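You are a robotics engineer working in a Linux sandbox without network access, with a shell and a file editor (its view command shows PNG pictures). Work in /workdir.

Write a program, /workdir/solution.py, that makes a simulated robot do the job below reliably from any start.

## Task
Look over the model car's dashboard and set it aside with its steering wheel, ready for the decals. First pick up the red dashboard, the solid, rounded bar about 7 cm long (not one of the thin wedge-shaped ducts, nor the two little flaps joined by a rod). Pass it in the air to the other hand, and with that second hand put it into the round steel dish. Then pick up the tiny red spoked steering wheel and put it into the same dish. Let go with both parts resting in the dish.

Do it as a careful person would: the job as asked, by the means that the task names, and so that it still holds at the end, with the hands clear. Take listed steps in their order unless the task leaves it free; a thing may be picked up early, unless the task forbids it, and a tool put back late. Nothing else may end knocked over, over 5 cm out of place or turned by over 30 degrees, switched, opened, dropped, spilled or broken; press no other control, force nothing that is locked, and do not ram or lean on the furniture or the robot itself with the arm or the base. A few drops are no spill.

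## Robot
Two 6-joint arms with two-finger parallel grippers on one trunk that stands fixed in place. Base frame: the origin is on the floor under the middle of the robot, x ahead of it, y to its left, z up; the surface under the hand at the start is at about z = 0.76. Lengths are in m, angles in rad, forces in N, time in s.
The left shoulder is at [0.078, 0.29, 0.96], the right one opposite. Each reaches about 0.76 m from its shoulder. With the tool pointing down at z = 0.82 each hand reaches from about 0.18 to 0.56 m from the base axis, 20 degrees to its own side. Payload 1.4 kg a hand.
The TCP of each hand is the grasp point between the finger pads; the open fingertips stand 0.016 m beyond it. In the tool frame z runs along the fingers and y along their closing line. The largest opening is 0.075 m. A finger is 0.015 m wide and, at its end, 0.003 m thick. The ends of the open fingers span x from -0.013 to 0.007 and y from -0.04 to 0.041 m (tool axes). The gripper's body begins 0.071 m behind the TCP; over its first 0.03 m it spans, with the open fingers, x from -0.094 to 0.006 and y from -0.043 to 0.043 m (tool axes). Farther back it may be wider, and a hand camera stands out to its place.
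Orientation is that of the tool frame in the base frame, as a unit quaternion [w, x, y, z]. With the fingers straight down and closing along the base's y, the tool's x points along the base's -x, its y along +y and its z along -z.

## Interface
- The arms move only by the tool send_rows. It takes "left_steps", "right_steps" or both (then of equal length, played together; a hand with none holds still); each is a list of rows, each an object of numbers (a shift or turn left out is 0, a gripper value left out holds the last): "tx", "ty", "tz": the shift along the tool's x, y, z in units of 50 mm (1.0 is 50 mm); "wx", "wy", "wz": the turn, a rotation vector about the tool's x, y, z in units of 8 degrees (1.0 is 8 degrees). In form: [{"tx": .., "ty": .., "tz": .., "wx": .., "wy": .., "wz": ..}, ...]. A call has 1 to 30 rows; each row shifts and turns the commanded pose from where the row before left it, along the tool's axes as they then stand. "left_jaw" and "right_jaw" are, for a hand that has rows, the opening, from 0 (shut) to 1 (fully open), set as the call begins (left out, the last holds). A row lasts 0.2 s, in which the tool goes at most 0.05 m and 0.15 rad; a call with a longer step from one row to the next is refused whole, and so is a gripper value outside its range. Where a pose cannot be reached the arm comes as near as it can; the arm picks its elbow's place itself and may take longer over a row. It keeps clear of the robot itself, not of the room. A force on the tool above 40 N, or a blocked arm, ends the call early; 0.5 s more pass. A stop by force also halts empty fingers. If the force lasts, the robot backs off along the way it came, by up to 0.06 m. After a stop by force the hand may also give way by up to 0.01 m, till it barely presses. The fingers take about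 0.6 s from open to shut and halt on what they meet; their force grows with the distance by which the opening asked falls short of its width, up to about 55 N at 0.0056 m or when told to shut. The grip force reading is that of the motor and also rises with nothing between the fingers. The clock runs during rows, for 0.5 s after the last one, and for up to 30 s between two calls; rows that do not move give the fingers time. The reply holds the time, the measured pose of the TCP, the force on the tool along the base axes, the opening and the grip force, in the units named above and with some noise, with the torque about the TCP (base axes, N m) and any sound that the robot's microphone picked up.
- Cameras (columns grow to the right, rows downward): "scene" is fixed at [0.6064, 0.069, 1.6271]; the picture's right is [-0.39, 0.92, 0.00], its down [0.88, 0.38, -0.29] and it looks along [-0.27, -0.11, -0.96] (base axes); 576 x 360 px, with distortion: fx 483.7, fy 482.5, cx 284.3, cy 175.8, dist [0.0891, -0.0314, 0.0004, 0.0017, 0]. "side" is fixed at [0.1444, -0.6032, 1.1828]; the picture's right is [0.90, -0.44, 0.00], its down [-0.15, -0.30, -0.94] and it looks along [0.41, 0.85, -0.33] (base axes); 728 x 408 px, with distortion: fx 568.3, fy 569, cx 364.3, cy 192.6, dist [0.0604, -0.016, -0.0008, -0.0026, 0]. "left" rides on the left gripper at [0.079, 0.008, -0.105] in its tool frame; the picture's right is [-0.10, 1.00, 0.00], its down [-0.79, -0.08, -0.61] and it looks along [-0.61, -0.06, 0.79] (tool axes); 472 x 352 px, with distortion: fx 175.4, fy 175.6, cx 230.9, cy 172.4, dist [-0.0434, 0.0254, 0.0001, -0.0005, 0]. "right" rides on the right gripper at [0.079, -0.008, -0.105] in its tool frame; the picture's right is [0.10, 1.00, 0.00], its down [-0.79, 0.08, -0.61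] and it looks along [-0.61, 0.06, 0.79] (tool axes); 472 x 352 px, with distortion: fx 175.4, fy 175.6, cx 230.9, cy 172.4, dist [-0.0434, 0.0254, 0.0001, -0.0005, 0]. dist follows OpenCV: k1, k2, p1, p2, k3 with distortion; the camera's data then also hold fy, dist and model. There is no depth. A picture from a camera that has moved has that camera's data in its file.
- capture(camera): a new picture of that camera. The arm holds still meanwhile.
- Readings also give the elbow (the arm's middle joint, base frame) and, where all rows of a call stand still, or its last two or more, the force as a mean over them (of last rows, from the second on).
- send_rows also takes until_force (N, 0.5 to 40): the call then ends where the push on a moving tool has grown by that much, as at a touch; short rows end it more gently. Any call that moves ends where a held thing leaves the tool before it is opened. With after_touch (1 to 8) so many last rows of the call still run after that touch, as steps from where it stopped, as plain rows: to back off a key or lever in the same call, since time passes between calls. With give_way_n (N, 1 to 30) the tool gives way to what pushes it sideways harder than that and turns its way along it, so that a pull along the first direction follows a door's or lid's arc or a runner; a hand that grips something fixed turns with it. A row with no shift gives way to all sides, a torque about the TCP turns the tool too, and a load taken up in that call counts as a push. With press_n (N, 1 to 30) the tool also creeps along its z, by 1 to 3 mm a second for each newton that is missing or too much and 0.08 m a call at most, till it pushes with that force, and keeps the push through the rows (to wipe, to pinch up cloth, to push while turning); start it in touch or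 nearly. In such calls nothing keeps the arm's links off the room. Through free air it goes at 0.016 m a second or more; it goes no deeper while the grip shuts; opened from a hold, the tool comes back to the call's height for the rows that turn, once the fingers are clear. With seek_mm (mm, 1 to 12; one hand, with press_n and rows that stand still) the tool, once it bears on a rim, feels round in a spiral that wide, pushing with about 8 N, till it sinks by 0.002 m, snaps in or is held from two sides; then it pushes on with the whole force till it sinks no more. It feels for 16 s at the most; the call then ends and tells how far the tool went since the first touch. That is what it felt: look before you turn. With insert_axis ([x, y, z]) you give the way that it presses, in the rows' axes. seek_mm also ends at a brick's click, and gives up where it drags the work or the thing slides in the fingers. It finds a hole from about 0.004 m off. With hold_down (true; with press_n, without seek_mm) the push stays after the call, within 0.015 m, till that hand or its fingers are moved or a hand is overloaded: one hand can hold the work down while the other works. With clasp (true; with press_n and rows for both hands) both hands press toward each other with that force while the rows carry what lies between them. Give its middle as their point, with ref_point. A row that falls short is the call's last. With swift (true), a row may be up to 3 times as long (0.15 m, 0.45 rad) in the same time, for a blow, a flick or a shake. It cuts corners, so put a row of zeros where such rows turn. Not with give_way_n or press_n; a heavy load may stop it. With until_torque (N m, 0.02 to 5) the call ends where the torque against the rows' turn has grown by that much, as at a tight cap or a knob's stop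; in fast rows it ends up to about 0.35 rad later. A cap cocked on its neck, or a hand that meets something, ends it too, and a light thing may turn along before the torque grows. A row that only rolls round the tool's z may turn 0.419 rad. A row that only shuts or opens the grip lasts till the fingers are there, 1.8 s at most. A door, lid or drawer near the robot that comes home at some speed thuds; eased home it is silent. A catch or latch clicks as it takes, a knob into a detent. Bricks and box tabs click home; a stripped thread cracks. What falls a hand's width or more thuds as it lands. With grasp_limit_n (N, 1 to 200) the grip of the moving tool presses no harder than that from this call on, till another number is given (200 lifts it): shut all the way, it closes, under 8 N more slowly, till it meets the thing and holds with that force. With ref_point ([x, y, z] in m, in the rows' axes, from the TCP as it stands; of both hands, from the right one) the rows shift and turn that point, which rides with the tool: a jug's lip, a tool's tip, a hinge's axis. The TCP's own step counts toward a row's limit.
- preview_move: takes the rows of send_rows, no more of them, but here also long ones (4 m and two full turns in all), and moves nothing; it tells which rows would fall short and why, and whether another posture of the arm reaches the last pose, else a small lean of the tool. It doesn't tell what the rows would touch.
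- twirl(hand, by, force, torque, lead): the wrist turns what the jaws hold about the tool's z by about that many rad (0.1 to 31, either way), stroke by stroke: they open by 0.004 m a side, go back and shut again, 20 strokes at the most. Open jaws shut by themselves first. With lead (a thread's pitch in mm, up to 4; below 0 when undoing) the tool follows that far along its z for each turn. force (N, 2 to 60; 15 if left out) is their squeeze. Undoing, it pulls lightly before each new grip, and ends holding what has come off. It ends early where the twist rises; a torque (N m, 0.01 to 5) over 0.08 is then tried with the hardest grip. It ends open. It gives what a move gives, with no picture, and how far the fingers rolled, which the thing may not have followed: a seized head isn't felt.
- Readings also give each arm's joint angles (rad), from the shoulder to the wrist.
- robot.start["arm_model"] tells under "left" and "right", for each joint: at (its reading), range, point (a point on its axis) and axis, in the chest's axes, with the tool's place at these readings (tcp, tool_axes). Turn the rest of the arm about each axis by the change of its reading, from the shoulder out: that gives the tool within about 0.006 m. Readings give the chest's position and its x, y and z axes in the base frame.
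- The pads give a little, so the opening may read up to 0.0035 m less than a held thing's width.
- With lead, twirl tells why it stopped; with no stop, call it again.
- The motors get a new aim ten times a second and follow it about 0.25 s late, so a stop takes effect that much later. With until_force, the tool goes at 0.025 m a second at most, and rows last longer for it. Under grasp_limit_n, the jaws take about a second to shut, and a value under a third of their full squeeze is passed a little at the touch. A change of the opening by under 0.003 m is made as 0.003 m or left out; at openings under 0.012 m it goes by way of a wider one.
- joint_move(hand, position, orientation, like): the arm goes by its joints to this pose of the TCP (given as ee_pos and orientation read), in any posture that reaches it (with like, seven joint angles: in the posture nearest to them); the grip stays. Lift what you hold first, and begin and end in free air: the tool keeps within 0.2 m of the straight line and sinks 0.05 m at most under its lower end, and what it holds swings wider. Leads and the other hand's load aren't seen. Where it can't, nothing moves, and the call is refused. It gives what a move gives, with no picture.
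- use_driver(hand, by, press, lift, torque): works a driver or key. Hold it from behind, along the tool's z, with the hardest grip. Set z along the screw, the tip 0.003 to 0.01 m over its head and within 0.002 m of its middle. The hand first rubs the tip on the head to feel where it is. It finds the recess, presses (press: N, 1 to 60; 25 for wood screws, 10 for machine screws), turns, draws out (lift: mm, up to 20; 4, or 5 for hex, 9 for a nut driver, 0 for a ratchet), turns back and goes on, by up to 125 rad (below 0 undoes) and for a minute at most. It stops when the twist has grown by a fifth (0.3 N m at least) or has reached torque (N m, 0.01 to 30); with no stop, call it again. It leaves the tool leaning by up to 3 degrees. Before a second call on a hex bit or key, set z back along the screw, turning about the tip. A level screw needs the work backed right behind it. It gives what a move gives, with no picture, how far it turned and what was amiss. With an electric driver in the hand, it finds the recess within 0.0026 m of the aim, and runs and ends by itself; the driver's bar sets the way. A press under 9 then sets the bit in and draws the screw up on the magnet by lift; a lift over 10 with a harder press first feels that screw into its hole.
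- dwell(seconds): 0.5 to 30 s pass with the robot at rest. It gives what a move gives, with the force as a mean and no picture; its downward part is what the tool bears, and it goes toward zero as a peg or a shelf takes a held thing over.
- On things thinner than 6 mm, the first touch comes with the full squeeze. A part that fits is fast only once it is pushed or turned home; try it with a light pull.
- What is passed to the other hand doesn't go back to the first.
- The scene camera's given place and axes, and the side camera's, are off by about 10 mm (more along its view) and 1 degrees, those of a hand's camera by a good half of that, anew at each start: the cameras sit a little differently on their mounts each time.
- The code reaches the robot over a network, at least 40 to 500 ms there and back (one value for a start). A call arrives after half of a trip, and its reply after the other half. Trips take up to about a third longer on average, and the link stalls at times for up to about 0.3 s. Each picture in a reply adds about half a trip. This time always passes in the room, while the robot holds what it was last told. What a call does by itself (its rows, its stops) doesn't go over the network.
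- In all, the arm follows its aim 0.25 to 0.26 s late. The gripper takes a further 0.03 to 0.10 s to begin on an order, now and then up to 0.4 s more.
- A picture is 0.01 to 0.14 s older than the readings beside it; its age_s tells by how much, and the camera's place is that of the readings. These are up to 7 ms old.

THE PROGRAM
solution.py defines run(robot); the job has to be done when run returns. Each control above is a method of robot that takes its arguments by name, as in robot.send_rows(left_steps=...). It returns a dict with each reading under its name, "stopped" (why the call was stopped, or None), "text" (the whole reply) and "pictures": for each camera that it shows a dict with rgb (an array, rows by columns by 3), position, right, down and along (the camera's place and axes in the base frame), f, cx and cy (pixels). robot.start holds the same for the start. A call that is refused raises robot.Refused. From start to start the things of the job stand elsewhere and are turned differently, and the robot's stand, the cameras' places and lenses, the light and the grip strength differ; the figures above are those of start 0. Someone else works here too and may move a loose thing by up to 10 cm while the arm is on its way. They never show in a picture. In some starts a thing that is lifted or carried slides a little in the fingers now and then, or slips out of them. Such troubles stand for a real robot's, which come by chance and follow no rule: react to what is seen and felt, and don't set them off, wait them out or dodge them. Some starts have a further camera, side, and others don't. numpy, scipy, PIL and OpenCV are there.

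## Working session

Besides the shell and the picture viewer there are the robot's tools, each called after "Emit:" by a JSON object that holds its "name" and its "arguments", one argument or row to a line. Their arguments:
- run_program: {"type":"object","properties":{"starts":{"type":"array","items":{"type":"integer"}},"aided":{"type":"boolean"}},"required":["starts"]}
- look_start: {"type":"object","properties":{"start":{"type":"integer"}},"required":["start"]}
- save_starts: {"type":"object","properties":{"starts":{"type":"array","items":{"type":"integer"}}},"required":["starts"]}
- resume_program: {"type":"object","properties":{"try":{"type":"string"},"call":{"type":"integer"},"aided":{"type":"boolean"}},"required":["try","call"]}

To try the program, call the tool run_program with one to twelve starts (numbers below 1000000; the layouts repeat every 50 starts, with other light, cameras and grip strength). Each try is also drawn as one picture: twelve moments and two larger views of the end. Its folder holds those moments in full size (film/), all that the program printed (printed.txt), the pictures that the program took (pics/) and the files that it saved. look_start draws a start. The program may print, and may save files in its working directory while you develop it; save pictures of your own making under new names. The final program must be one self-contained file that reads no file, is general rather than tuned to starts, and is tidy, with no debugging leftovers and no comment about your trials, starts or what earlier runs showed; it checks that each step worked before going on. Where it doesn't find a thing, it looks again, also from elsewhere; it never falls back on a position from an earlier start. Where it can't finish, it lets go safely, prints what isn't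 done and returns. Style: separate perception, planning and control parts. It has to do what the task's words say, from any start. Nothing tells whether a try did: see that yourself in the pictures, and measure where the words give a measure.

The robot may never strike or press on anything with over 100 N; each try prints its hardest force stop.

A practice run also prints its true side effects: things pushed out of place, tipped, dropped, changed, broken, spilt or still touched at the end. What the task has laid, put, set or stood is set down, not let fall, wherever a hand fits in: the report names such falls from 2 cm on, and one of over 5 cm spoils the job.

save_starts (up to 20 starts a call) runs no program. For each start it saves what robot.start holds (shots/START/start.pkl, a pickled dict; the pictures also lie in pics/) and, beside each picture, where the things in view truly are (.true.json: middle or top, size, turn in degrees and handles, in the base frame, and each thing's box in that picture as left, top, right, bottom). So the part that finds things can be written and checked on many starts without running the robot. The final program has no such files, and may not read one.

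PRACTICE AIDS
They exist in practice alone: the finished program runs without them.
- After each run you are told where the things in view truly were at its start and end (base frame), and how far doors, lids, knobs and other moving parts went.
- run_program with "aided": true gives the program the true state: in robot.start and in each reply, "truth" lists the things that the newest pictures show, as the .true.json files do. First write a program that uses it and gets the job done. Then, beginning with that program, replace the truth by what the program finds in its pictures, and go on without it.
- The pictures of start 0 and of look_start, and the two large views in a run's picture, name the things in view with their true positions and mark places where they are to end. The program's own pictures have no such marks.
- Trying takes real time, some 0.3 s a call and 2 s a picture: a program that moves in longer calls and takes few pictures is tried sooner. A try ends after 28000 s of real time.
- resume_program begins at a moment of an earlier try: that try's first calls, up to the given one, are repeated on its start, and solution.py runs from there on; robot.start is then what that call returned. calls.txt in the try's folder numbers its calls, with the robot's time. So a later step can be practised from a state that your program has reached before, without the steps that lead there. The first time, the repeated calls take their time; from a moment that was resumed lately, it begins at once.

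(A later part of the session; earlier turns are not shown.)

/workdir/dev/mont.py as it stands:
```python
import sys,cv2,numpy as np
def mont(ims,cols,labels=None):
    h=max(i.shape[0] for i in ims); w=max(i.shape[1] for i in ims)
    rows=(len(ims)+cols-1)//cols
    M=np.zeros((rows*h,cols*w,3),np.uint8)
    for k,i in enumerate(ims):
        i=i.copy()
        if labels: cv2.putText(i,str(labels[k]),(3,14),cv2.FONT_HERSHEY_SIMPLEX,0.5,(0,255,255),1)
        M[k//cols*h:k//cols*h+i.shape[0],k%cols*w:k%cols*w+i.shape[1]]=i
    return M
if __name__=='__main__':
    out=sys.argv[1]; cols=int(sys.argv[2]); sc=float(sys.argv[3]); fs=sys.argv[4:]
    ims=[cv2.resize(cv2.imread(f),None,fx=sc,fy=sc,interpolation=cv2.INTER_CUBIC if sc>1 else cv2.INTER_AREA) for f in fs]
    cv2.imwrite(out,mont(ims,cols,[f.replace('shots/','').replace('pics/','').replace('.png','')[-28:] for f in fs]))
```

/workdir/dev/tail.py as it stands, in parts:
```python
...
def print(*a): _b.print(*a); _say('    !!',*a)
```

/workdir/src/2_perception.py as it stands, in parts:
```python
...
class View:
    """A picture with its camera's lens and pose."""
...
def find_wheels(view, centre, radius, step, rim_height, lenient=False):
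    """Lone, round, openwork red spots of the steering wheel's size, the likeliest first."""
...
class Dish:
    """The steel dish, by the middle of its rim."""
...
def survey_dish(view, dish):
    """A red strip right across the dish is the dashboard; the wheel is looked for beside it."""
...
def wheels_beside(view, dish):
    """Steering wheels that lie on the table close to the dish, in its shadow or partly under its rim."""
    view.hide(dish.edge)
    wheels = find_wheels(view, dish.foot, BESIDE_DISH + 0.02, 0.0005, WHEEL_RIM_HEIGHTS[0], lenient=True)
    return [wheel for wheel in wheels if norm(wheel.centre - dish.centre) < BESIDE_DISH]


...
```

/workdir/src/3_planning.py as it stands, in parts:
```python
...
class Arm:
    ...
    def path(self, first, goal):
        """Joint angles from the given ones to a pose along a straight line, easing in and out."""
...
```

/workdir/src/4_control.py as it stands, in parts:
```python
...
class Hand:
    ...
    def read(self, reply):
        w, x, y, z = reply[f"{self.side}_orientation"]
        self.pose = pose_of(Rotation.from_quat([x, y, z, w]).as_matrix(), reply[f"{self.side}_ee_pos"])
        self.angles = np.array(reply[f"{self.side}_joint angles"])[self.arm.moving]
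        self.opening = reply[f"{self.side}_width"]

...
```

```bash
cd /workdir && cat src/4_control.py; cat dev/build.sh; cat dev/c6.py; cat dev/fault3.py
```

```text
# --------------------------------------------------------------------------------------------
# Control
# --------------------------------------------------------------------------------------------

def take_view(robot, camera):
    return View(robot.capture(camera=camera)["pictures"][camera])


def small_steps(poses):
    """The way through a series of poses, in steps short enough for one row each."""
    steps, reached = [], poses[0]
    for pose in poses[1:]:
        way = inv(reached) @ pose
        pieces = int(max(norm(way[:3, 3]) / 0.045, norm(rotation_vector(way)) / 0.14)) + 1
        steps += [shift(*way[:3, 3] / pieces) @ turn(*rotation_vector(way) / pieces)] * pieces
        reached = reached @ np.linalg.matrix_power(steps[-1], pieces)
    return steps


class Hand:
    """Moves one arm and its gripper, and looks through its camera."""

    def __init__(self, robot, side):
        self.robot, self.side = robot, side
        self.outward = 1 if side == "left" else -1
        self.arm = Arm(robot.start, side)
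        self.read(robot.start)
        self.aim = self.pose
        self.first_shot = View(robot.start["pictures"][side]), self.opening
        self.stated_mount = inv(self.pose) @ self.first_shot[0].pose
        self.load = self.mount = None

    def read(self, reply):
        w, x, y, z = reply[f"{self.side}_orientation"]
        self.pose = pose_of(Rotation.from_quat([x, y, z, w]).as_matrix(), reply[f"{self.side}_ee_pos"])
        self.angles = np.array(reply[f"{self.side}_joint angles"])[self.arm.moving]
        self.opening = reply[f"{self.side}_width"]

    def calibrate(self):
        """Find how the camera truly sits, from the fingers at two openings."""
        self.set_opening(0.025)
        shots = self.first_shot, (take_view(self.robot, self.side), self.opening)
        mount, quality = calibrate_mount(self.stated_mount, shots)
        self.mount = mount if quality > 0.5 else self.stated_mount

    def look(self):
        view = take_view(self.robot, self.side)
        self.pose = view.pose @ inv(self.stated_mount)
        return view.ride_on(self.pose, self.mount, self.opening)

    def send(self, steps, **options):
        """Play steps, each a small pose in the frame of the one before."""
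        rows = [dict(zip(("tx", "ty", "tz", "wx", "wy", "wz"),
                         np.append(step[:3, 3] / 0.05, rotation_vector(step) / (8 * DEG)).tolist())) for step in steps]
        try:
            reply = self.robot.send_rows(**{f"{self.side}_steps": rows}, **options)
        except self.robot.Refused as refusal:
            raise Setback(f"a move was refused: {refusal}") from refusal
        self.read(reply)
        if reply["stopped"] or "out of reach" in reply["text"]:
            self.aim = self.pose
            raise Setback(reply["stopped"] or "a move fell short")
        for step in steps:
            self.aim = self.aim @ step

    def follow(self, poses):
        """Lead the aim through a series of poses, and let the arm come to rest."""
        steps = small_steps([self.aim, *poses])
        for first in range(0, len(steps), 27):
            self.send(steps[first:first + 27] + [STILL] * 3)

    def step_to(self, target):
        """Go straight to a pose, aiming each moving joint ahead by what friction holds it back."""
        present, aimed = self.arm.solve(np.array([self.pose, self.aim]), np.array([self.angles] * 2))[0]
        path, lead = self.arm.path(present, target), aimed - present
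        drift = np.clip(lead - np.clip(lead, -JOINT_LAG - DEG, JOINT_LAG + DEG), -2 * DEG, 2 * DEG)
        aims = []
        for change, angles in zip(np.diff(path, axis=0), path[1:]):
            lead = lead + (drift + np.sign(change) * JOINT_LAG - lead) * np.minimum(np.abs(change) / (2 * DEG), 1)
            aims.append(np.clip(angles + lead, *self.arm.limits.T))
        self.follow(self.arm.forward(np.array(aims))[0])
        lag = inv(self.pose) @ self.aim
        if norm(lag[:3, 3]) > 0.04 or norm(rotation_vector(lag)) > 8 * DEG:
            self.follow([self.pose])
            raise Setback("something held the arm back")

    def move(self, target, tolerance=0.003):
        """Go straight to a pose and take up what friction and sag leave."""
        for _ in range(4):
            self.step_to(target)
            if norm((target - self.pose)[:3, 3]) < tolerance:
                break

    def lowest(self, pose):
        """Height of the lowest point of the fingers and their load, were the tool at this pose."""
        points = [*fingertip_points(self.opening), *(self.load.points() if self.load else [])]
        return apply(pose, points)[:, 2].min()

    def rise(self, height):
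        """Go straight up, if need be, till the fingers and their load are so high over the table."""
        short = TABLE_Z + height - self.lowest(self.pose)
        if short > 0.004:
            self.move(shift(z=short) @ self.pose, 0.005)

    def travel(self, target, tolerance=0.003):
        """Go to a pose over what lies on the table."""
        if not close_to(self.pose, target, 0.015, 20 * DEG):
            self.rise(CARRY_HEIGHT)
        self.move(target, tolerance)

    def creep(self, target, direction, beyond=0.0):
        """Go to a pose, or up to `beyond` it, in small steps along a direction. True if it touches on the way.

        A touch shows as the arm no longer following. Friction stalls it too, so it is pushed further
        before that is believed at the outset or far from the target.
        """
        travelled = pushed = ahead = 0.0
        while pushed < (0.008 if travelled > 0.003 and ahead < 0.007 else 0.018):
            ahead = (target - self.pose)[:3, 3] @ direction
            if ahead + beyond < 0.0008:
                return False
            step, before = np.clip(ahead + beyond, 0.0015, 0.003), self.pose
            aside = 0 if pushed else 0.6 * ((target - before)[:3, 3] - ahead * direction)
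            self.step_to(shift(*(step * direction + aside)) @ before)
            progress = (self.pose - before)[:3, 3] @ direction
            travelled += progress
            pushed = pushed + step - progress if progress < 0.35 * step else 0.0
        self.step_to(shift(*((0.004 - pushed) * direction)) @ self.pose)
        return True

    def touch_down(self, target, run_up, part):
        """Set the open fingertips on the table around a part, and give the table's height there.

        Beside the dish they come down clear of it and slide in, easing it aside.
        """
        if run_up.any():
            self.move(shift(*run_up) @ shift(z=SLIDING_HEIGHT) @ target)
            self.move(shift(z=SLIDING_HEIGHT) @ target)
        if not self.creep(target, DOWN, beyond=0.025):
            raise Setback("the fingers did not reach the table")
        return np.min(apply(shift(*-part.centre) @ self.pose, fingertip_points(self.opening)) @ part.up) / part.up[2]

    def set_opening(self, opening, **options):
        self.send([STILL], **{f"{self.side}_jaw": float(min(opening / FULL_OPENING, 1))}, **options)

    def grip(self, load):
        """Shut the fingers on a part; the steering wheel's thin rim gets less force than the bar."""
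        self.load = load
        self.set_opening(0.0, grasp_limit_n=DASHBOARD_GRIP if load.size[0] == DASHBOARD_LENGTH else WHEEL_GRIP)
        self.check_hold("the fingers shut on nothing")

    def holds(self):
        if self.load:
            self.send([STILL] * 2)
            if self.opening < 0.002:
                self.load = None
        return self.load is not None

    def check_hold(self, complaint="the part slipped out"):
        if not self.holds():
            raise Setback(complaint)

    def let_go(self, opening):
        self.load = None
        self.set_opening(opening)

    def draw_back(self, distance):
        self.move(self.pose @ shift(z=-distance), 0.01)

    def park(self):
        """Get out of the way; with a part in the fingers, stay low over the table."""
        x, y, z = (0.40, 0.24, TABLE_Z + CARRY_HEIGHT + TIP_Z) if self.load else (0.25, 0.42, 0.95)
        place = shift(x, y * self.outward, z) @ turn(y=np.pi)
        if not close_to(self.pose, place, 0.03, 10 * DEG):
            self.travel(place, 0.03)

    def clear_away(self):
        """Put a held part down on the table, and park."""
        if self.holds():
            self.park()
            self.creep(shift(z=-CARRY_HEIGHT) @ self.pose, DOWN, beyond=0.02)
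            self.let_go(self.opening + 2 * FINGER_GAP)
        self.park()


class Job:
    """The steps of the task. Each can be begun again from wherever a setback has left things."""

    def __init__(self, robot):
        self.robot = robot
        self.hands = [Hand(robot, "left"), Hand(robot, "right")]
        self.first = self.second = self.dish = self.hand_at_dish = None
        self.passed = self.wheel_sought = self.wheel_lifted = False
        self.contents = Contents(NO_POINTS)
        self.rim_heights = cycle(WHEEL_RIM_HEIGHTS)
        self.misses, self.strays = [], []

    def advance(self):
        """Take the step that is due."""
        for hand in self.hands:
            if hand.mount is None:
                hand.calibrate()
        self.dish = self.dish or self.search(find_dishes, "dish")
        carriers = [hand for hand in self.hands if hand.holds()]
        if carriers:
            return self.lay_in_dish(carriers[0]) if self.passed else self.hand_over()
        if self.passed:
            self.inspect_dish()
        if not self.contents.dashboard:
            self.fetch_dashboard()
        elif not self.contents.wheel:
            self.fetch_wheel()

    def undone(self):
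        steps = (("passing the dashboard to the other hand", self.passed),
                 ("putting the dashboard into the dish", self.contents.dashboard),
                 ("putting the steering wheel into the dish", self.contents.wheel))
        return [step for step, done in steps if not done]

    def overviews(self):
        """Views of the whole bench: from the fixed camera, then from the hands, then from the side."""
        for hand in self.hands:
            hand.park()
        yield take_view(self.robot, "scene")
        for hand in self.hands:
            if not hand.load:
                hand.set_opening(FULL_OPENING)
                for x, y, heading in LOOKOUTS:
                    hand.travel(shift(x, y * hand.outward, TABLE_Z + 0.13) @ turn(z=heading * hand.outward)
                                @ turn(y=np.pi - 10 * DEG), 0.01)
                    yield hand.look()
                hand.park()
        if "side" in self.robot.start["pictures"]:
            yield take_view(self.robot, "side")

    def within_reach(self, thing):
        """Whether a thing lies on the bench where a hand can get it, and not in the dish already."""
        in_dish = self.dish and norm(thing.centre - self.dish.centre) < DISH_RADIUS - 0.005
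        distance = min(hand.arm.distance(thing) for hand in self.hands)
        return distance < REACH and thing.centre[0] > BENCH_NEAREST_X and not in_dish

    def search(self, finder, name):
        """The first thing in reach that a finder sees, leaving out places where a close look found nothing."""
        for view in self.overviews():
            for thing in filter(self.within_reach, finder(view, BENCH_MIDDLE, BENCH_RADIUS, 0.001)):
                if all(norm(thing.centre - miss) > 0.005 for miss in self.misses):
                    return thing
        self.misses.clear()
        raise Setback(f"the {name} was not found")

    def make_way_for(self, hand):
        for other in self.hands:
            if other is not hand:
                other.park()

    def fetch_dashboard(self):
        part = self.search(find_dashboards, "dashboard")
        if not self.passed:
            self.first, self.second = min((self.hands, self.hands[::-1]),
                                          key=lambda pair: relay_cost(pair[0].arm, pair[1].arm, part, self.dish))
        self.pick_up(self.second if self.passed else self.first, part, find_dashboards, plan_dashboard_grasp)

    def fetch_wheel(self):
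        """Which way up the wheel lies does not show, so each new attempt supposes the other."""
        finder = partial(find_wheels, rim_height=next(self.rim_heights))
        self.wheel_sought = True
        part = self.strays[0] if self.strays else self.search(finder, "steering wheel")
        self.wheel_lifted = False
        hand = min(self.hands, key=lambda hand: wheel_cost(hand.arm, part, self.dish))
        self.pick_up(hand, part, finder, plan_wheel_grasp)
        self.wheel_lifted = True

    def recognise(self, hand, part, finder, table):
        """Find a part from above, also if it has been moved, and note what surrounds it."""
        view = hand.look()
        dish = norm(part.centre - self.dish.centre) < BESIDE_DISH and locate_dish(view, self.dish)
        if dish:
            self.dish, table = dish, dish.foot[2]
            view.hide(dish.edge)
        found = finder(view, np.append(part.centre, table), 0.07 if dish else 0.16, 0.0005, lenient=bool(dish))
        seen = nearest(filter(self.within_reach, found), part, np.inf)
        if seen is None:
            self.misses.append(part.centre)
            raise Setback("the part is not where it was seen")
        return seen, Surroundings(self.dish, table, clutter_around(view, seen, table))

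    def pick_up(self, hand, part, finder, planner):
        """Close in on a part, looking again at each height, and lift it.

        It is recognised from the greatest height; lower down, where shadows blur its shape, it is only followed.
        """
        self.leave_dish_to(hand)
        level, allowance, around = 0, np.zeros(2), Surroundings(self.dish, TABLE_Z, NO_POINTS)
        grasp = planner(hand.arm, hand.pose, part, around)
        for _ in range(14):
            if grasp is None:
                self.misses.append(part.centre)
                raise Setback("the part is out of reach")
            if level < 2:
                hand.travel(shift(*allowance) @ grasp.station(level))
                hand.set_opening(grasp.opening if level else FULL_OPENING)
            else:
                around.table = hand.touch_down(shift(*allowance) @ grasp.pose, grasp.run_up, part)
            if level == 0:
                part, around = self.recognise(hand, part, finder, around.table)
                grasp = planner(hand.arm, hand.pose, part, around)
            else:
                found = finder(hand.look(), np.append(part.centre, around.table), 0.08, 0.0005, lenient=True)
                seen = nearest(found, part, 0.025)
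                if seen is None:
                    level = 0
                    continue
                part, grasp = seen, grasp.moved_to(seen, around.table)
            if grasp is None or not close_to(hand.pose, grasp.station(level), 0.015, 20 * DEG):
                level = 0
            elif level < 2:
                level += close_to(hand.pose, shift(*allowance) @ grasp.station(1), 0.005, 10 * DEG) or level == 0
            elif np.all(np.abs((inv(hand.pose) @ grasp.pose)[:2, 3]) < (0.003, 0.005)):
                hand.grip(grasp.load)
                hand.rise(CARRY_HEIGHT + around.table - TABLE_Z)
                return hand.check_hold()
            else:
                level, allowance = 1, allowance + np.clip((grasp.pose - hand.pose)[:2, 3] / 2, -0.003, 0.003)
        raise Setback("the fingers could not be set around the part")

    def sight_handover(self, side, measure):
        """Look through both hands' cameras; give the second hand's goal and its hold on the bar."""
        giver, taker = self.first, self.second
        giver.check_hold()
        giver_view, taker_view = giver.look(), taker.look()
        seen = locate_other_hand(giver_view, giver.pose, giver.opening, taker_view, taker.pose, taker.opening)
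        if seen is None:
            raise Setback("the hands do not see each other")
        taker_view.ride_on(seen, taker.mount, taker.opening)
        bar = measure and measure_held_bar(giver.pose, (giver_view, taker_view))
        if bar:
            giver.load = Load(bar[0], (DASHBOARD_LENGTH, bar[1], DASHBOARD_THICKNESS))
        pose, load = plan_taking(giver.load, side)
        return taker.pose @ inv(seen) @ giver.pose @ pose, load

    def take_bar(self, side):
        """Steer the second hand's fingers around the bar's free end and shut them."""
        giver, taker = self.first, self.second
        offered = giver.pose
        goal = offered @ plan_taking(giver.load, side)[0]
        for standoff in STANDOFFS:
            taker.move(goal @ shift(z=-standoff))
            goal, load = self.sight_handover(side, measure=True)
        taker.creep(goal, goal[:3, 2])
        for _ in range(4):
            goal, load = self.sight_handover(side, measure=False)
            if norm((giver.pose - offered)[:3, 3]) > 0.009:
                raise Setback("the second hand pushed the first aside")
            miss = apply(inv(taker.pose) @ goal, (0, 0, PINCH_Z)) - (0, 0, PINCH_Z)
            if np.all(np.abs(miss) < 0.0035):
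                return taker.grip(load)
            taker.move(taker.pose @ shift(*miss), 0.0015)
        raise Setback("the second hand could not be set around the dashboard")

    def hand_over(self):
        """Pass the bar in the air. If that fails, put it down so that it can be taken with a better hold."""
        giver, taker = self.first, self.second
        try:
            pose, side = plan_handover(giver.arm, taker.arm, giver.load)
            self.make_way_for(giver)
            giver.travel(pose, 0.005)
            taker.set_opening(TAKING_OPENING)
            self.take_bar(side)
        except Setback:
            with suppress(Setback):
                taker.let_go(TAKING_OPENING)
                taker.draw_back(STANDOFFS[0])
            taker.park()
            giver.clear_away()
            raise
        try:
            giver.let_go(giver.opening + 0.016)
        finally:
            self.passed = taker.holds()
        giver.draw_back(STANDOFFS[1])
        taker.check_hold("the dashboard fell during the handover")

    def dish_lost(self, complaint):
        """Forget the dish's place, so that it is searched for again."""
        self.misses.append(self.dish.centre)
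        self.dish = None
        return Setback(complaint)

    def leave_dish_to(self, hand):
        """Clear the way. Each arm misreads its place differently, so a height that the other one saw is dropped."""
        self.make_way_for(hand)
        if hand is not self.hand_at_dish:
            self.dish, self.hand_at_dish = Dish(np.append(self.dish.centre, TABLE_Z + DISH_HEIGHT)), hand

    def sight_dish(self, hand):
        """Find the dish anew from close by, and give the view."""
        view = hand.look()
        if hand.load:
            view.hide(apply(hand.pose, hand.load.corners(0.003)))
        dish = locate_dish(view, self.dish)
        if dish is None:
            raise self.dish_lost("the dish is not where it was seen")
        self.dish = dish
        return view

    def lay_in_dish(self, hand):
        """Lower the held part into the dish beside what lies there, looking again at each height, and let go."""
        self.leave_dish_to(hand)
        level, opening = 0, hand.opening + RELEASE_GAP
        for _ in range(10):
            if level == 0:
                pose, _ = plan_release(hand.arm, hand.pose, hand.load, opening, self.dish, self.contents)
                if pose is None:
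                    raise self.dish_lost("the dish is out of reach")
                from_rim = shift(*-self.dish.rim) @ pose
            target = shift(*self.dish.rim) @ from_rim
            if level < 2:
                hand.travel(shift(z=self.dish.rim[2] + OVER_RIM[level] - hand.lowest(target)) @ target)
            else:
                hand.creep(shift(z=0.002) @ target, DOWN)
            hand.check_hold()
            self.sight_dish(hand)
            target = shift(*self.dish.rim) @ from_rim
            if not close_to(hand.pose, target, 0.015, 20 * DEG):
                level = 0
            elif level < 2:
                level += close_to(hand.pose, target, 0.005, 10 * DEG) or level == 0
            elif close_to(hand.pose, target, 0.005, 10 * DEG):
                hand.let_go(opening)
                return hand.draw_back(0.04)
            else:
                level = 1
        raise Setback("the part could not be lowered into the dish")

    def inspect_dish(self):
        """See what lies in and beside the dish; glare may hide a part, so if one is missing look a second time."""
        hand = min(self.hands, key=lambda hand: norm(hand.pose[:3, 3] - self.dish.rim))
        self.leave_dish_to(hand)
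        for elsewhere in (False, True):
            pose = plan_inspection(hand.arm, hand.pose, self.dish, elsewhere)
            if pose is None:
                raise self.dish_lost("the dish is out of reach")
            hand.travel(pose, 0.01)
            hand.set_opening(FULL_OPENING)
            view = self.sight_dish(hand)
            self.contents = survey_dish(view, self.dish)
            self.contents.wheel &= self.wheel_lifted
            self.strays = [] if self.contents.wheel else wheels_beside(view, self.dish)
            if self.contents.dashboard and (self.contents.wheel or self.strays or not self.wheel_sought):
                return

    def finish(self):
        """Leave both hands empty and clear of the bench."""
        for hand in sorted(self.hands, key=lambda hand: hand.load is not None):
            for _ in range(3):
                try:
                    hand.clear_away()
                    break
                except Setback as setback:
                    print(f"Setback: {setback}.")


def run(robot):
    job, setbacks = Job(robot), Counter()
    for _ in range(STEP_LIMIT):
        try:
            job.advance()
        except Setback as setback:
            print(f"Setback: {setback}.")
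            setbacks[str(setback)] += 1
        if not job.undone() or REPEAT_LIMIT in setbacks.values():
            break
    job.finish()
    print(f"Not done: {'; '.join(job.undone())}." if job.undone() else "Both parts lie in the dish.")
cd /workdir; cat src/[1-4]_*.py > solution.py; [ "$1" = final ] || cat dev/tail.py >> solution.py; python -c "exec(open('solution.py').read())"
exec(open('/workdir/dev/lib.py').read())
n=0
for f in sorted(glob.glob('/workdir/runs/*/insp.pkl')):
    for r,i,p,pose,hid,rim,b,w in pickle.load(open(f,'rb')):
        v=View(p); v.pose=pose; v.hidden=hid; o=survey_dish(v,Dish(rim)); n+=1
        if (o.dashboard,o.wheel)!=(b,w): print(r,i,b,w,o.dashboard,o.wheel)
print(n)
_creep=Hand.creep; _lay=Job.lay_in_dish; _st={}
def _l(self,hand):
    _st['job']=self; return _lay(self,hand)
def _c(self,target,direction,beyond=0.0):
    if self.load and self.load.size[0]<.03 and 'done' not in _st:
        _st['done']=1; g=np.random.default_rng(); a=np.pi+g.uniform(-1.3,1.3); r=g.uniform(.049,.055)
        d=_st['job'].dish.centre+r*np.array([np.cos(a),np.sin(a)])-(self.pose@self.load.pose)[:2,3]
        self.move(shift(*d)@self.pose); _say('    !! injected',r,np.degrees(a)); self.let_go(.03); raise Setback('test drop beside the rim')
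    return _creep(self,target,direction,beyond)
Hand.creep=_c; Job.lay_in_dish=_l
```

```bash
cd /workdir && sh dev/build.sh && cat dev/lib.py && cat dev/tail.py && time python dev/c6.py && cat dev/c5.py && cat dev/w32.py
```

```text
import sys,pickle,glob; sys.path.insert(0,'/workdir/dev')
from mont import mont
exec(''.join(open(f).read() for f in sorted(glob.glob('/workdir/src/[1-4]_*.py'))))
np.set_printoptions(suppress=True,linewidth=200,precision=4)
def tool(o,h):
    w,x,y,z=o[h+'_orientation']; return pose_of(Rotation.from_quat([x,y,z,w]).as_matrix(),o[h+'_ee_pos'])
class Run:
    "views[i] = (camera, View, tool pose, opening, truth, rgb) for call i"
    def __init__(s,f):
        s.L=L=pickle.load(open(f+'/log.pkl','rb')); o=L[0][2]; s.raw={}
        shots={c:[(View(o['pictures'][c]),o[c+'_width'])] for c in('left','right')}
        s.stated={c:inv(tool(o,c))@shots[c][0][0].pose for c in shots}
        for i,(n,k,r) in enumerate(L):
            if 'left_width' in r: o=r
            if n=='capture':
                c=k['camera']; p=r['pictures'][c]; s.raw[i]=(c,p,o,r.get('truth'))
                if c in shots and len(shots[c])<2 and o[c+'_width']<0.03: shots[c].append((View(p),o[c+'_width']))
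        import os
        if os.path.exists(f+'/mount2.pkl'): s.mount=pickle.load(open(f+'/mount2.pkl','rb'))
        else:
            s.mount={c:calibrate_mount(s.stated[c],shots[c])[0] for c in shots}
            pickle.dump(s.mount,open(f+'/mount2.pkl','wb'))
    def view(s,i):
        c,p,o,t=s.raw[i]; v=View(p); v.rgb=p['rgb']; v.cam=c; v.truth={x['name']:x for x in t or []}
        if c in s.mount:
            v.tool=v.pose@inv(s.stated[c]); v.opening=o[c+'_width']; v.ride_on(v.tool,s.mount[c],v.opening)
        return v
def chart_rgb(v,centre,z,radius,step):
    o=np.arange(-radius,radius,step); px=v.project(grid(centre[0]+o,centre[1]+o,[z])[:,:,0])
    return np.stack([sample(v.rgb[...,k].astype(np.float32),px) for k in(2,1,0)],-1).astype(np.uint8)
def heat(a,lo,hi): return cv2.applyColorMap((np.clip((a-lo)/(hi-lo),0,1)*255).astype(np.uint8),cv2.COLORMAP_TURBO)


import pickle as _pk, traceback as _tb, sys as _sys
np.set_printoptions(suppress=True,linewidth=220,precision=4)
def _say(*a): print(*a,file=open('trace.txt','a'))
def _fmt(x):
    if isinstance(x,np.ndarray) and x.shape==(4,4):
        e=Rotation.from_matrix(x[:3,:3]).as_euler('ZYX',degrees=True); return f'[{(x[:3,3]*1000).round(1)} ypr{e.round(0)}]'
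    if isinstance(x,np.ndarray): return f'arr{x.shape}' if x.size>6 else str(x)
    if isinstance(x,RedPart): return f'Part({(x.centre*1000).round(1)} {np.degrees(np.arctan2(*x.axis[::-1])):.0f} L{x.length*1000:.0f} mis{x.dashboard_misfit():.1f} up{np.degrees(x.up[:2]).round(1)})'
    if isinstance(x,(list,tuple)): return '('+', '.join(map(_fmt,x))+')'
    if isinstance(x,(Grasp,Load,Dish,Contents)): return type(x).__name__+_fmt(list(vars(x).values()))
    if isinstance(x,float): return f'{x:.4f}'
    return str(x)[:40]
def _wrap(f):
    def g(*a,**k):
        r=f(*a,**k); _say('   ',f.__name__,_fmt(r)); return r
    g.__name__=f.__name__
    return g
for _n in 'find_dashboards find_wheels find_dishes calibrate_mount locate_other_hand measure_held_bar plan_dashboard_grasp plan_wheel_grasp plan_handover plan_release clutter_around survey_dish locate_dish relay_cost wheel_cost wheels_beside fit_fingers slide_in_fingers'.split():
    if _n in globals(): globals()[_n]=_wrap(globals()[_n])
class _Log:
    def __init__(s,r): s.r=r; s.L=[('start',{},r.start)]; s.start=r.start; s.Refused=r.Refused
    def __getattr__(s,n):
        f=getattr(s.r,n)
        def g(**k):
            o=f(**k); s.L.append((n,k,o)); st='>'.join(x.name for x in _tb.extract_stack()[-7:-1] if x.name not in('send','_faulty','step_to','follow','advance','fetch_dashboard','fetch_wheel','hand_over','move','_run','run','<module>','main'))
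            if n=='send_rows':
                h='left' if 'left_steps' in k else 'right'; w,x,y,z=o[h+'_orientation']
                _say(len(s.L)-1,o['time'],st[-45:],h[0],len(k[h+'_steps']),_fmt(pose_of(Rotation.from_quat([x,y,z,w]).as_matrix(),o[h+'_ee_pos'])),'F',o[h+'_contact_force'],'w',round(o[h+'_width']*1000,1),'g',o[h+'_grip_force'],o['stopped'] or '',o.get('sound',''))
            else: _say(len(s.L)-1,k['camera'],[(t['name'][-9:],[round(c*1000) for c in t['centre']],t.get('yaw'),t.get('tilt')) for t in o.get('truth',[]) if t['name'] in('red dashboard','red steering wheel','steel parts dish')])
            return o
        return g
_run=run
def run(robot):
    r=_Log(robot)
    try: _run(r)
    finally: _pk.dump(r.L,open('log.pkl','wb'))
import builtins as _b
def _say(*a): _b.print(*a,file=open('trace.txt','a'))
def print(*a): _b.print(*a); _say('    !!',*a)
174
exec(open('/workdir/dev/lib.py').read())
import os
# cache of inspection views
out=[]
for r in sorted(glob.glob('/workdir/runs/*')):
    if not os.path.exists(f'{r}/trace.txt') or not os.path.exists(f'{r}/log.pkl'): continue
    if os.path.exists(f'{r}/insp.pkl'): continue
    n=0; todo=[]
    for l in open(f'{r}/trace.txt'):
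        if l[0].isdigit(): n=int(l.split()[0])
        elif 'survey_dish' in l: todo.append(n)
    out=[]
    if todo:
      R=Run(r)
      for i in todo:
        if i not in R.raw: continue
        v=R.view(i)
        if 'steel parts dish' not in v.truth: continue
        t=v.truth['steel parts dish']['centre']; g=Dish(np.array([t[0],t[1],.777])); d=locate_dish(v,g)
        w=v.truth.get('red steering wheel',{'centre':[9,9]})['centre']; b=v.truth.get('red dashboard',{'centre':[9,9]})['centre']
        if d is not None: out.append((r[14:],i,R.raw[i][1],v.pose,v.hidden,d.rim,int(norm(np.subtract(b[:2],t[:2]))<.04),int(norm(np.subtract(w[:2],t[:2]))<.04)))
    pickle.dump(out,open(f'{r}/insp.pkl','wb'))
exec(open('/workdir/dev/lib.py').read())
def wheel_up(view,centre):
    rim=circle(WHEEL_RADIUS+.0003,60)
    def place(p): return inv(view.pose)@shift(*centre)@nudge(p)
    def outlines_at(p):
        pixels=view.lens(apply(place(p),rim)); normals=unit((np.roll(pixels,1,0)-np.roll(pixels,-1,0))[:,::-1]*(1,-1))
        normals*=np.sign((normals*(pixels-pixels.mean(0))).sum(1))[:,None]
        o=Outline(view,place,rim,normals); o.reaches=2,2,1.5,1.5; return [o]
    p,q=fit_outlines(outlines_at,np.zeros(6),[.02]*3+[10*DEG]*3); return nudge(p)[:3,2],q
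X=[]
for name,ref,V in pickle.load(open('/workdir/dev/lean.pkl','rb')):
    e=[]
    for p,pose,hid,t in V:
        v=View(p); v.pose=pose; v.hidden=hid; w=find_wheels(v,np.append(t[:2,3],.76),.05,.0005,.003,True)
        if not w: e.append(np.nan); continue
        up,q=wheel_up(v,np.append(w[0].centre,.763)); e.append(np.degrees(t[:3,1]@up))
    if len(e)==3: X.append([np.mean(ref) if ref else np.nan,*e])
    if len(ref)>1: print(name,np.round(np.mean(ref),1),np.round(e,1),round(q,2))
X=np.array(X); print('ref sd',np.nanstd(X[:,0]),'err sd',np.nanstd(X[:,1:]-X[:,:1],0),np.nanmean(X[:,1:]-X[:,:1],0))
real	0m19.849s
user	0m17.140s
sys	0m1.936s
```

```bash
cd /workdir && python dev/c5.py && cat > dev/c7.py <<'E'
exec(open('/workdir/dev/lib.py').read())
n=0
for f in sorted(glob.glob('/workdir/runs/*/insp.pkl')):
    L=None
    for r,i,p,pose,hid,rim,b,w in pickle.load(open(f,'rb')):
        v=View(p); v.pose=pose; v.hidden=hid; o=survey_dish(v,Dish(rim)); s=wheels_beside(v,Dish(rim)); n+=1
        if s or (o.dashboard,o.wheel)!=(b,w):
            L=L or pickle.load(open(f.replace('insp','log'),'rb'))
            t={x['name']:x for x in L[i][2].get('truth',[])}
            print(r,i,b,w,o.dashboard,o.wheel,[x.centre-rim[:2] for x in s], np.subtract(t.get('red steering wheel',{'centre':[9,9,9]})['centre'],t['steel parts dish']['centre']))
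print(n)
E
time python dev/c7.py
cat > dev/w33.py <<'E'
exec(open('/workdir/dev/lib.py').read())
X=[]
for name,ref,V in pickle.load(open('/workdir/dev/lean.pkl','rb')):
    e=[]
    for p,pose,hid,t in V:
        v=View(p); v.pose=pose; v.hidden=hid; w=find_wheels(v,np.append(t[:2,3],.76),.05,.0005,.003,True)
        if not w: e.append(np.nan); continue
        e.append(np.degrees(t[:3,1]@w[0].up))
    if len(e)==3: X.append([np.mean(ref) if ref else np.nan,*e])
    if len(ref)>1: print(name,np.round(np.mean(ref),1),np.round(e,1))
X=np.array(X); print('ref sd',np.nanstd(X[:,0]),'err sd',np.nanstd(X[:,1:]-X[:,:1],0),np.nanmean(X[:,1:]-X[:,:1],0))
E
python dev/w33.py
```

```text
013_start59 236 1 0 True False [array([-0.046, -0.003])] [-0.046 -0.006 -0.006]
013_start59 240 1 0 True False [array([-0.046, -0.002])] [-0.046 -0.006 -0.006]
013_start59 262 1 0 True False [array([-0.046, -0.002])] [-0.046 -0.006 -0.006]
013_start59 291 1 0 True False [array([-0.046 , -0.0025])] [-0.046 -0.006 -0.006]
013_start59 320 1 0 True False [array([-0.0455, -0.003 ])] [-0.046 -0.006 -0.006]
013_start59 324 1 0 True False [array([-0.046, -0.002])] [-0.046 -0.006 -0.006]
013_start59 350 1 0 True False [array([-0.0455, -0.003 ])] [-0.046 -0.006 -0.006]
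013_start59 354 1 0 True False [array([-0.046, -0.002])] [-0.046 -0.006 -0.006]
013_start59 382 1 0 True False [array([-0.0465, -0.0025])] [-0.046 -0.006 -0.006]
013_start60 218 1 0 True False [array([-0.066,  0.004])] [-0.068  0.006 -0.006]
013_start60 222 1 0 True False [array([-0.0655,  0.003 ])] [-0.068  0.006 -0.006]
013_start62 383 1 0 True False [array([ 0.005 , -0.0785])] [ 0.008 -0.083 -0.006]
013_start62 427 1 0 True False [array([ 0.008 , -0.0755])] [ 0.011 -0.08  -0.006]
013_start62 431 1 0 True False [array([ 0.009 , -0.0775])] [ 0.011 -0.08  -0.006]
013_start63 237 1 0 True False [array([-0.07  ,  0.0045])] [-0.072  0.005 -0.006]
013_start63 241 1 0 True False [array([-0.07  ,  0.0035])] [-0.072  0.005 -0.006]
010_start10:136 1.0 [-1.2 -0.6 -2.2]
010_start15:143 -4.1 [-2.9 -3.  -2.9]
011_start65:137 1.2 [1.5 0.8 3.8]
012_start51:150 -4.5 [-2.3 -2.3 -3.4]
012_start52:139 4.7 [3.7 3.4 3.8]
012_start53:126 1.2 [ 1.1 -0.5 -0.1]
012_start55:123 -0.9 [ 0.7 -0.3 -1.2]
013_start60:206 1.4 [1.1 2.2 1.5]
013_start60:256 -0.9 [-1.7 -0.3  0.1]
013_start62:275 0.0 [-1.1 -2.8 -1.7]
013_start62:376 -0.4 [-2.2 -0.1 -1.2]
013_start62:419 -0.3 [-2.4 -1.2 -1.1]
013_start62:461 -0.6 [-1.9 -2.  -0.1]
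013_start63:266 0.4 [-0.4 -2.2 -1.7]
014_start66:168 -0.4 [-0.1 -0.9 -0.5]
015_start105:147 -0.8 [ 0.4 -0.4 -2. ]
017_start101:231 -4.0 [-1.2 -2.1 -2.8]
017_start102:151 2.5 [1.8 2.8 4.8]
017_start110:135 0.3 [-0.1  1.4  0.5]
017_start115:138 -3.3 [-2.6 -3.5 -1.9]
020_start73:158 -6.5 [-3.4 -3.2 -0.2]
021_start123:154 -6.0 [-2.2 -4.4 -5.1]
021_start78:127 -0.7 [1.  1.1 0.7]
021_start78:182 0.3 [ 1.7 -0.2  0.7]
021_start78:339 0.1 [1.3 0.8 1.1]
ref sd 2.3147574542536455 err sd [1.7373 1.7797 1.8021] [0.7612 0.3365 0.5317]Traceback (most recent call last):
  File "/workdir/dev/c7.py", line 8, in <module>
    L=L or pickle.load(open(f.replace('insp','log'),'rb'))
                       ~~~~^^^^^^^^^^^^^^^^^^^^^^^^^^^^^^
FileNotFoundError: [Errno 2] No such file or directory: '/workdir/runs/019_start23/log.pkl'

real	0m27.934s
user	0m24.624s
sys	0m2.152s
```

```bash
cd /workdir && cat > dev/c7.py <<'E'
exec(open('/workdir/dev/lib.py').read())
import os
n=0
for f in sorted(glob.glob('/workdir/runs/*/insp.pkl')):
    L=None
    if f<'/workdir/runs/014': continue
    for r,i,p,pose,hid,rim,b,w in pickle.load(open(f,'rb')):
        v=View(p); v.pose=pose; v.hidden=hid; o=survey_dish(v,Dish(rim)); s=wheels_beside(v,Dish(rim)); n+=1
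        if s or (o.dashboard,o.wheel)!=(b,w):
            d=None
            if os.path.exists(f.replace('insp','log')):
                L=L or pickle.load(open(f.replace('insp','log'),'rb'))
                t={x['name']:x for x in L[i][2].get('truth',[])}
                d=np.subtract(t.get('red steering wheel',{'centre':[9,9,9]})['centre'],t['steel parts dish']['centre'])
            print(r,i,b,w,o.dashboard,o.wheel,[x.centre-rim[:2] for x in s], d)
print(n)
E
time python dev/c7.py
```

```text
019_start23 290_left 1 0 True False [array([-0.0455,  0.0215])] None
019_start23 294_left 1 0 True False [array([-0.046 ,  0.0205])] None
019_start23 370_left 1 0 True False [array([-0.0455,  0.0215])] None
019_start23 375_left 1 0 True False [array([-0.0455,  0.02  ])] None
019_start23 463_left 1 0 True False [array([-0.0455,  0.0215])] None
019_start23 468_left 1 0 True False [array([-0.045,  0.02 ])] None
019_start23 544_left 1 0 True False [array([-0.0455,  0.0215])] None
019_start23 548_left 1 0 True False [array([-0.0455,  0.02  ])] None
021_start123 173 1 0 True False [array([-0.0415, -0.0215])] [-0.042 -0.023 -0.006]
021_start123 177 1 0 True False [array([-0.042, -0.021])] [-0.042 -0.023 -0.006]
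021_start123 304 1 0 True False [array([-0.031 , -0.0255])] [-0.029 -0.028 -0.006]
021_start123 322 1 0 True False [array([-0.0275, -0.027 ])] [-0.029 -0.028 -0.006]
021_start123 350 1 0 True False [array([-0.03 , -0.026])] [-0.029 -0.028 -0.006]
021_start123 378 1 0 True False [array([-0.027 , -0.0275])] [-0.029 -0.028 -0.006]
021_start123 406 1 0 True False [array([-0.031, -0.026])] [-0.029 -0.028 -0.006]
021_start123 434 1 0 True False [array([-0.027 , -0.0275])] [-0.029 -0.028 -0.006]
021_start123 451 1 0 True False [array([-0.0305, -0.026 ])] [-0.029 -0.028 -0.006]
021_start70 181 1 0 True False [array([-0.0665, -0.013 ])] [-0.069 -0.014 -0.006]
021_start70 185 1 0 True False [array([-0.066, -0.016])] [-0.069 -0.014 -0.006]
021_start72 155 1 0 True False [array([-0.0375, -0.034 ])] [-0.04  -0.032 -0.006]
021_start72 159 1 0 True False [array([-0.038 , -0.0345])] [-0.04  -0.032 -0.006]
021_start72 185 1 0 True False [array([-0.0375, -0.0335])] [-0.04  -0.032 -0.006]
021_start72 202 1 0 True False [array([-0.0375, -0.033 ])] [-0.04  -0.032 -0.006]
021_start72 230 1 0 True False [array([-0.037 , -0.0335])] [-0.04  -0.032 -0.006]
021_start72 256 1 0 True False [array([-0.0375, -0.034 ])] [-0.04  -0.032 -0.006]
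021_start75 159 1 0 True False [array([-0.0425, -0.0265])] [-0.045 -0.025 -0.006]
021_start75 163 1 0 True False [array([-0.0425, -0.0265])] [-0.045 -0.025 -0.006]
021_start75 187 1 0 True False [array([-0.0425, -0.0265])] [-0.045 -0.025 -0.006]
021_start75 210 1 0 True False [array([-0.0425, -0.0265])] [-0.045 -0.025 -0.006]
021_start75 236 1 0 True False [array([-0.0425, -0.026 ])] [-0.045 -0.025 -0.006]
021_start75 259 1 0 True False [array([-0.0425, -0.026 ])] [-0.045 -0.025 -0.006]
021_start76 165 1 0 True False [array([-0.016 , -0.0485])] [-0.015 -0.049 -0.006]
021_start76 168 1 0 True False [array([-0.015 , -0.0485])] [-0.015 -0.049 -0.006]
021_start76 199 1 0 True False [array([-0.016, -0.048])] [-0.015 -0.049 -0.006]
021_start76 229 1 0 True False [array([-0.0155, -0.048 ])] [-0.015 -0.049 -0.006]
021_start76 260 1 0 True False [array([-0.016 , -0.0485])] [-0.015 -0.049 -0.006]
021_start76 290 1 0 True False [array([-0.0155, -0.048 ])] [-0.015 -0.049 -0.006]
021_start78 150 1 0 True False [array([-0.0255,  0.057 ])] [-0.027  0.059 -0.006]
021_start78 154 1 0 True False [array([-0.0235,  0.054 ])] [-0.027  0.059 -0.006]
021_start78 189 1 0 True False [array([-0.023 ,  0.0595])] [-0.024  0.062 -0.006]
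021_start78 224 1 0 True False [array([-0.0245,  0.061 ])] [-0.025  0.063 -0.006]
021_start78 258 1 0 True False [array([-0.0155,  0.062 ])] [-0.016  0.064 -0.006]
021_start78 347 1 0 True False [array([-0.0115,  0.044 ])] [-0.012  0.044 -0.006]
111
real	0m20.173s
user	0m17.506s
sys	0m1.573s
```

Emit:
{"name": "run_program", "arguments": {
  "starts": [23,73,173,52,101,115],
  "aided": true
}}

```text
start 23: the program ran to its end; ended at 293 s after 148 calls; force stops 0; side effects: none; picture: runs/022_start23/film.png
truly, at the start (base frame, m): red dashboard middle [0.5, 0.157, 0.765], turned -162.0 degrees; steel parts dish middle [0.601, -0.007, 0.768], turned 85.0 degrees; red steering wheel middle [0.477, -0.014, 0.762], turned -154.0 degrees; tweezers leaf middle [0.551, -0.2, 0.763], turned to -0.0 degrees (shut 0.0, open 4.0); steel tweezers middle [0.556, -0.2, 0.764], turned -90.0 degrees; grey sanding stick middle [0.565, 0.5, 0.762], turned -86.0 degrees; turntable button middle [0.311, 0.89, 0.776], slid to -0.0 (shut 0.0, open 0.002)
truly, at the end (base frame, m): red dashboard middle [0.609, -0.004, 0.773], turned 106.0 degrees; steel parts dish middle [0.604, -0.006, 0.768], turned 86.0 degrees; red steering wheel middle [0.592, -0.015, 0.766], turned -102.0 degrees; grey sanding stick middle [0.565, 0.5, 0.762], turned -86.0 degrees; open kit box middle [0.485, -0.665, 0.784], turned 180.0 degrees; red body shell middle [0.445, -0.711, 0.782], turned -92.0 degrees; clear window piece middle [0.538, -0.639, 0.767], turned -170.0 degrees; tweezers leaf middle [0.551, -0.2, 0.763], turned to -0.0 degrees (shut 0.0, open 4.0); steel tweezers middle [0.556, -0.2, 0.764], turned -90.0 degrees; rear model tyre middle [0.513,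 -0.687, 0.767], turned -90.0 degrees
truly, parts that move: tweezers leaf turns from 0 (shut) to 4 (open) degrees: -0 at the start, -0 to -0 on the way, -0 at the end; turntable button slides from 0 (shut) to 2 (open) mm: -0 at the start, -0 to -0 on the way, -0 at the end
Setback: stopped in row 4 (left hand): the held thing left the tool; the commanded pose is now the measured one.
Both parts lie in the dish.

start 73: the program ran to its end; ended at 335 s after 173 calls; force stops 0; side effects: none; picture: runs/022_start73/film.png
truly, at the start (base frame, m): red dashboard middle [0.5, 0.157, 0.765], turned -162.0 degrees; steel parts dish middle [0.601, -0.007, 0.768], turned 85.0 degrees; red steering wheel middle [0.477, -0.014, 0.762], turned -154.0 degrees; tweezers leaf middle [0.551, -0.2, 0.763], turned to -0.0 degrees (shut 0.0, open 4.0); steel tweezers middle [0.556, -0.2, 0.764], turned -90.0 degrees; grey sanding stick middle [0.565, 0.5, 0.762], turned -86.0 degrees; turntable button middle [0.311, 0.89, 0.776], slid to -0.0 (shut 0.0, open 0.002)
truly, at the end (base frame, m): red dashboard middle [0.602, -0.008, 0.771], turned 129.0 degrees; steel parts dish middle [0.603, -0.008, 0.768], turned 92.0 degrees; red steering wheel middle [0.617, 0.008, 0.766], turned -179.0 degrees; open kit box middle [0.485, -0.665, 0.784], turned 180.0 degrees; red body shell middle [0.445, -0.711, 0.782], turned -92.0 degrees; clear window piece middle [0.538, -0.639, 0.767], turned -170.0 degrees; tweezers leaf middle [0.551, -0.2, 0.763], turned to -0.0 degrees (shut 0.0, open 4.0); steel tweezers middle [0.556, -0.2, 0.764], turned -90.0 degrees; rear silver model wheel middle [0.513, -0.687, 0.767], turned -90.0 degrees; rear model tyre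 middle [0.513, -0.687, 0.767], turned -90.0 degrees; front silver model wheel middle [0.555, -0.67, 0.765], turned -90.0 degrees
truly, parts that move: tweezers leaf turns from 0 (shut) to 4 (open) degrees: -0 at the start, -0 to -0 on the way, -0 at the end; turntable button slides from 0 (shut) to 2 (open) mm: -0 at the start, -0 to -0 on the way, -0 at the end
Both parts lie in the dish.

start 173: the program ran to its end; ended at 391 s after 202 calls; force stops 0; side effects: none; picture: runs/022_start173/film.png
truly, at the start (base frame, m): red dashboard middle [0.5, 0.157, 0.765], turned -162.0 degrees; steel parts dish middle [0.601, -0.007, 0.768], turned 85.0 degrees; red steering wheel middle [0.477, -0.014, 0.762], turned -154.0 degrees; red cabin tub middle [0.606, 0.152, 0.771], turned -70.0 degrees; tweezers leaf middle [0.551, -0.2, 0.763], turned to -0.0 degrees (shut 0.0, open 4.0); steel tweezers middle [0.556, -0.2, 0.764], turned -90.0 degrees; grey sanding stick middle [0.565, 0.5, 0.762], turned -86.0 degrees; red car seat middle [0.725, 0.301, 0.771], turned -150.0 degrees; small clear bag middle [0.73, 0.088, 0.763]; left-hand red intake duct middle [0.747, 0.265, 0.765], turned -52.0 degrees
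truly, at the end (base frame, m): red dashboard middle [0.602, -0.008, 0.771], turned 121.0 degrees; steel parts dish middle [0.602, -0.008, 0.768], turned 85.0 degrees; red steering wheel middle [0.585, -0.017, 0.766], turned -95.0 degrees; grey sanding stick middle [0.565, 0.5, 0.762], turned -86.0 degrees; open kit box middle [0.485, -0.665, 0.784], turned 180.0 degrees; red body shell middle [0.445, -0.711, 0.782], turned -92.0 degrees; tweezers leaf middle [0.551, -0.2, 0.763], turned to -0.0 degrees (shut 0.0, open 4.0); steel tweezers middle [0.556, -0.2, 0.764], turned -90.0 degrees
truly, parts that move: tweezers leaf turns from 0 (shut) to 4 (open) degrees: -0 at the start, -0 to -0 on the way, -0 at the end
Setback: the fingers shut on nothing.
Both parts lie in the dish.

start 52: the program ran to its end; ended at 718 s after 249 calls; force stops 0; side effects: none; picture: runs/022_start52/film.png
truly, at the start (base frame, m): red dashboard middle [0.552, -0.003, 0.765], turned -57.0 degrees; steel parts dish middle [0.625, -0.131, 0.768], turned -137.0 degrees; red steering wheel middle [0.573, -0.226, 0.762], turned -145.0 degrees; tweezers leaf middle [0.602, -0.3, 0.763], turned to -0.0 degrees (shut 0.0, open 4.0); steel tweezers middle [0.606, -0.3, 0.764], turned -90.0 degrees; red cabin tub middle [0.656, 0.053, 0.771], turned -70.0 degrees
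truly, at the end (base frame, m): red dashboard middle [0.772, -0.017, 0.767], turned -100.0 degrees; steel parts dish middle [0.625, -0.131, 0.768], turned -137.0 degrees; red steering wheel middle [0.573, -0.226, 0.762], turned -145.0 degrees; grey sanding stick middle [0.615, 0.4, 0.762], turned -86.0 degrees; tweezers leaf middle [0.602, -0.3, 0.763], turned to -0.0 degrees (shut 0.0, open 4.0); steel tweezers middle [0.606, -0.3, 0.764], turned -90.0 degrees
truly, parts that move: tweezers leaf turns from 0 (shut) to 4 (open) degrees: -0 at the start, -0 to -0 on the way, -0 at the end
Setback: stopped in row 24 (right hand): the held thing left the tool; the commanded pose is now the measured one.
Setback: the dashboard was not found.
Setback: the dashboard was not found.
Setback: the dashboard was not found.
Setback: the dashboard was not found.
Setback: the dashboard was not found.
Not done: putting the dashboard into the dish; putting the steering wheel into the dish.

start 101: the program ran to its end; ended at 920 s after 443 calls; force stops 1, the hardest at 40 N; side effects: dashboard was dragged, not carried; picture: runs/022_start101/film.png
truly, at the start (base frame, m): red dashboard middle [0.505, 0.044, 0.765], turned -57.0 degrees; steel parts dish middle [0.593, -0.028, 0.768], turned 94.0 degrees; red steering wheel middle [0.536, -0.117, 0.762], turned -136.0 degrees; red cabin tub middle [0.606, 0.102, 0.771], turned -70.0 degrees; steel tweezers middle [0.556, -0.25, 0.764], turned -90.0 degrees; tweezers leaf middle [0.551, -0.25, 0.763], turned to -0.0 degrees (shut 0.0, open 4.0)
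truly, at the end (base frame, m): red dashboard middle [0.539, 0.098, 0.765], turned -68.0 degrees; steel parts dish middle [0.593, -0.028, 0.768], turned 94.0 degrees; red steering wheel middle [0.536, -0.117, 0.762], turned -136.0 degrees; grey sanding stick middle [0.565, 0.45, 0.762], turned -86.0 degrees; tweezers leaf middle [0.551, -0.25, 0.763], turned to -0.0 degrees (shut 0.0, open 4.0); steel tweezers middle [0.556, -0.25, 0.764], turned -90.0 degrees; open kit box middle [0.485, -0.715, 0.784], turned 180.0 degrees; red body shell middle [0.445, -0.761, 0.782], turned -92.0 degrees; clear window piece middle [0.538, -0.689, 0.767], turned -170.0 degrees; rear silver model wheel middle [0.513, -0.737, 0.767], turned -90.0 degrees; rear model tyre middle [0.513, -0.737, 0.767], turned -90.0 degrees
truly, parts that move: tweezers leaf turns from 0 (shut) to 4 (open) degrees: -0 at the start, -0 to -0 on the way, -0 at the end
Setback: the fingers could not be set around the part.
Setback: the fingers could not be set around the part.
Setback: stopped in row 4 (left hand): the force on the tool passed its limit at 40 N (the readings are from after the stop); the commanded pose is now the measured one.
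Setback: the fingers shut on nothing.
Setback: the dashboard was not found.
Setback: the dashboard was not found.
Setback: the dashboard was not found.
Setback: the dashboard was not found.
Setback: the dashboard was not found.
Not done: passing the dashboard to the other hand; putting the dashboard into the dish; putting the steering wheel into the dish.

start 115: the program ran to its end; ended at 382 s after 192 calls; force stops 0; side effects: none; picture: runs/022_start115/film.png
truly, at the start (base frame, m): red dashboard middle [0.545, 0.074, 0.765], turned 27.0 degrees; steel parts dish middle [0.625, -0.077, 0.768], turned 147.0 degrees; red steering wheel middle [0.572, -0.179, 0.762], turned 43.0 degrees; tweezers leaf middle [0.601, -0.3, 0.763], turned to -0.0 degrees (shut 0.0, open 4.0); steel tweezers middle [0.606, -0.3, 0.764], turned -90.0 degrees; grey sanding stick middle [0.615, 0.4, 0.762], turned -86.0 degrees; turntable button middle [0.361, 0.79, 0.776], slid to -0.0 (shut 0.0, open 0.002); turntable platter middle [0.47, 0.79, 0.789], turned to 0.0 degrees (shut 0.0, open 360.0); display turntable middle [0.459, 0.79, 0.773], turned -90.0 degrees
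truly, at the end (base frame, m): red dashboard middle [0.623, -0.076, 0.771], turned -102.0 degrees; steel parts dish middle [0.622, -0.077, 0.768], turned 149.0 degrees; red steering wheel middle [0.602, -0.072, 0.766], turned -91.0 degrees; grey sanding stick middle [0.615, 0.4, 0.762], turned -86.0 degrees; tweezers leaf middle [0.601, -0.3, 0.763], turned to -0.0 degrees (shut 0.0, open 4.0); steel tweezers middle [0.606, -0.3, 0.764], turned -90.0 degrees
truly, parts that move: tweezers leaf turns from 0 (shut) to 4 (open) degrees: -0 at the start, -0 to -0 on the way, -0 at the end; turntable button slides from 0 (shut) to 2 (open) mm: -0 at the start, -0 to -0 on the way, -0 at the end; turntable platter turns from 0 (shut) to 360 (open) degrees: 0 at the start, 0 to 0 on the way, 0 at the end
Both parts lie in the dish.
```

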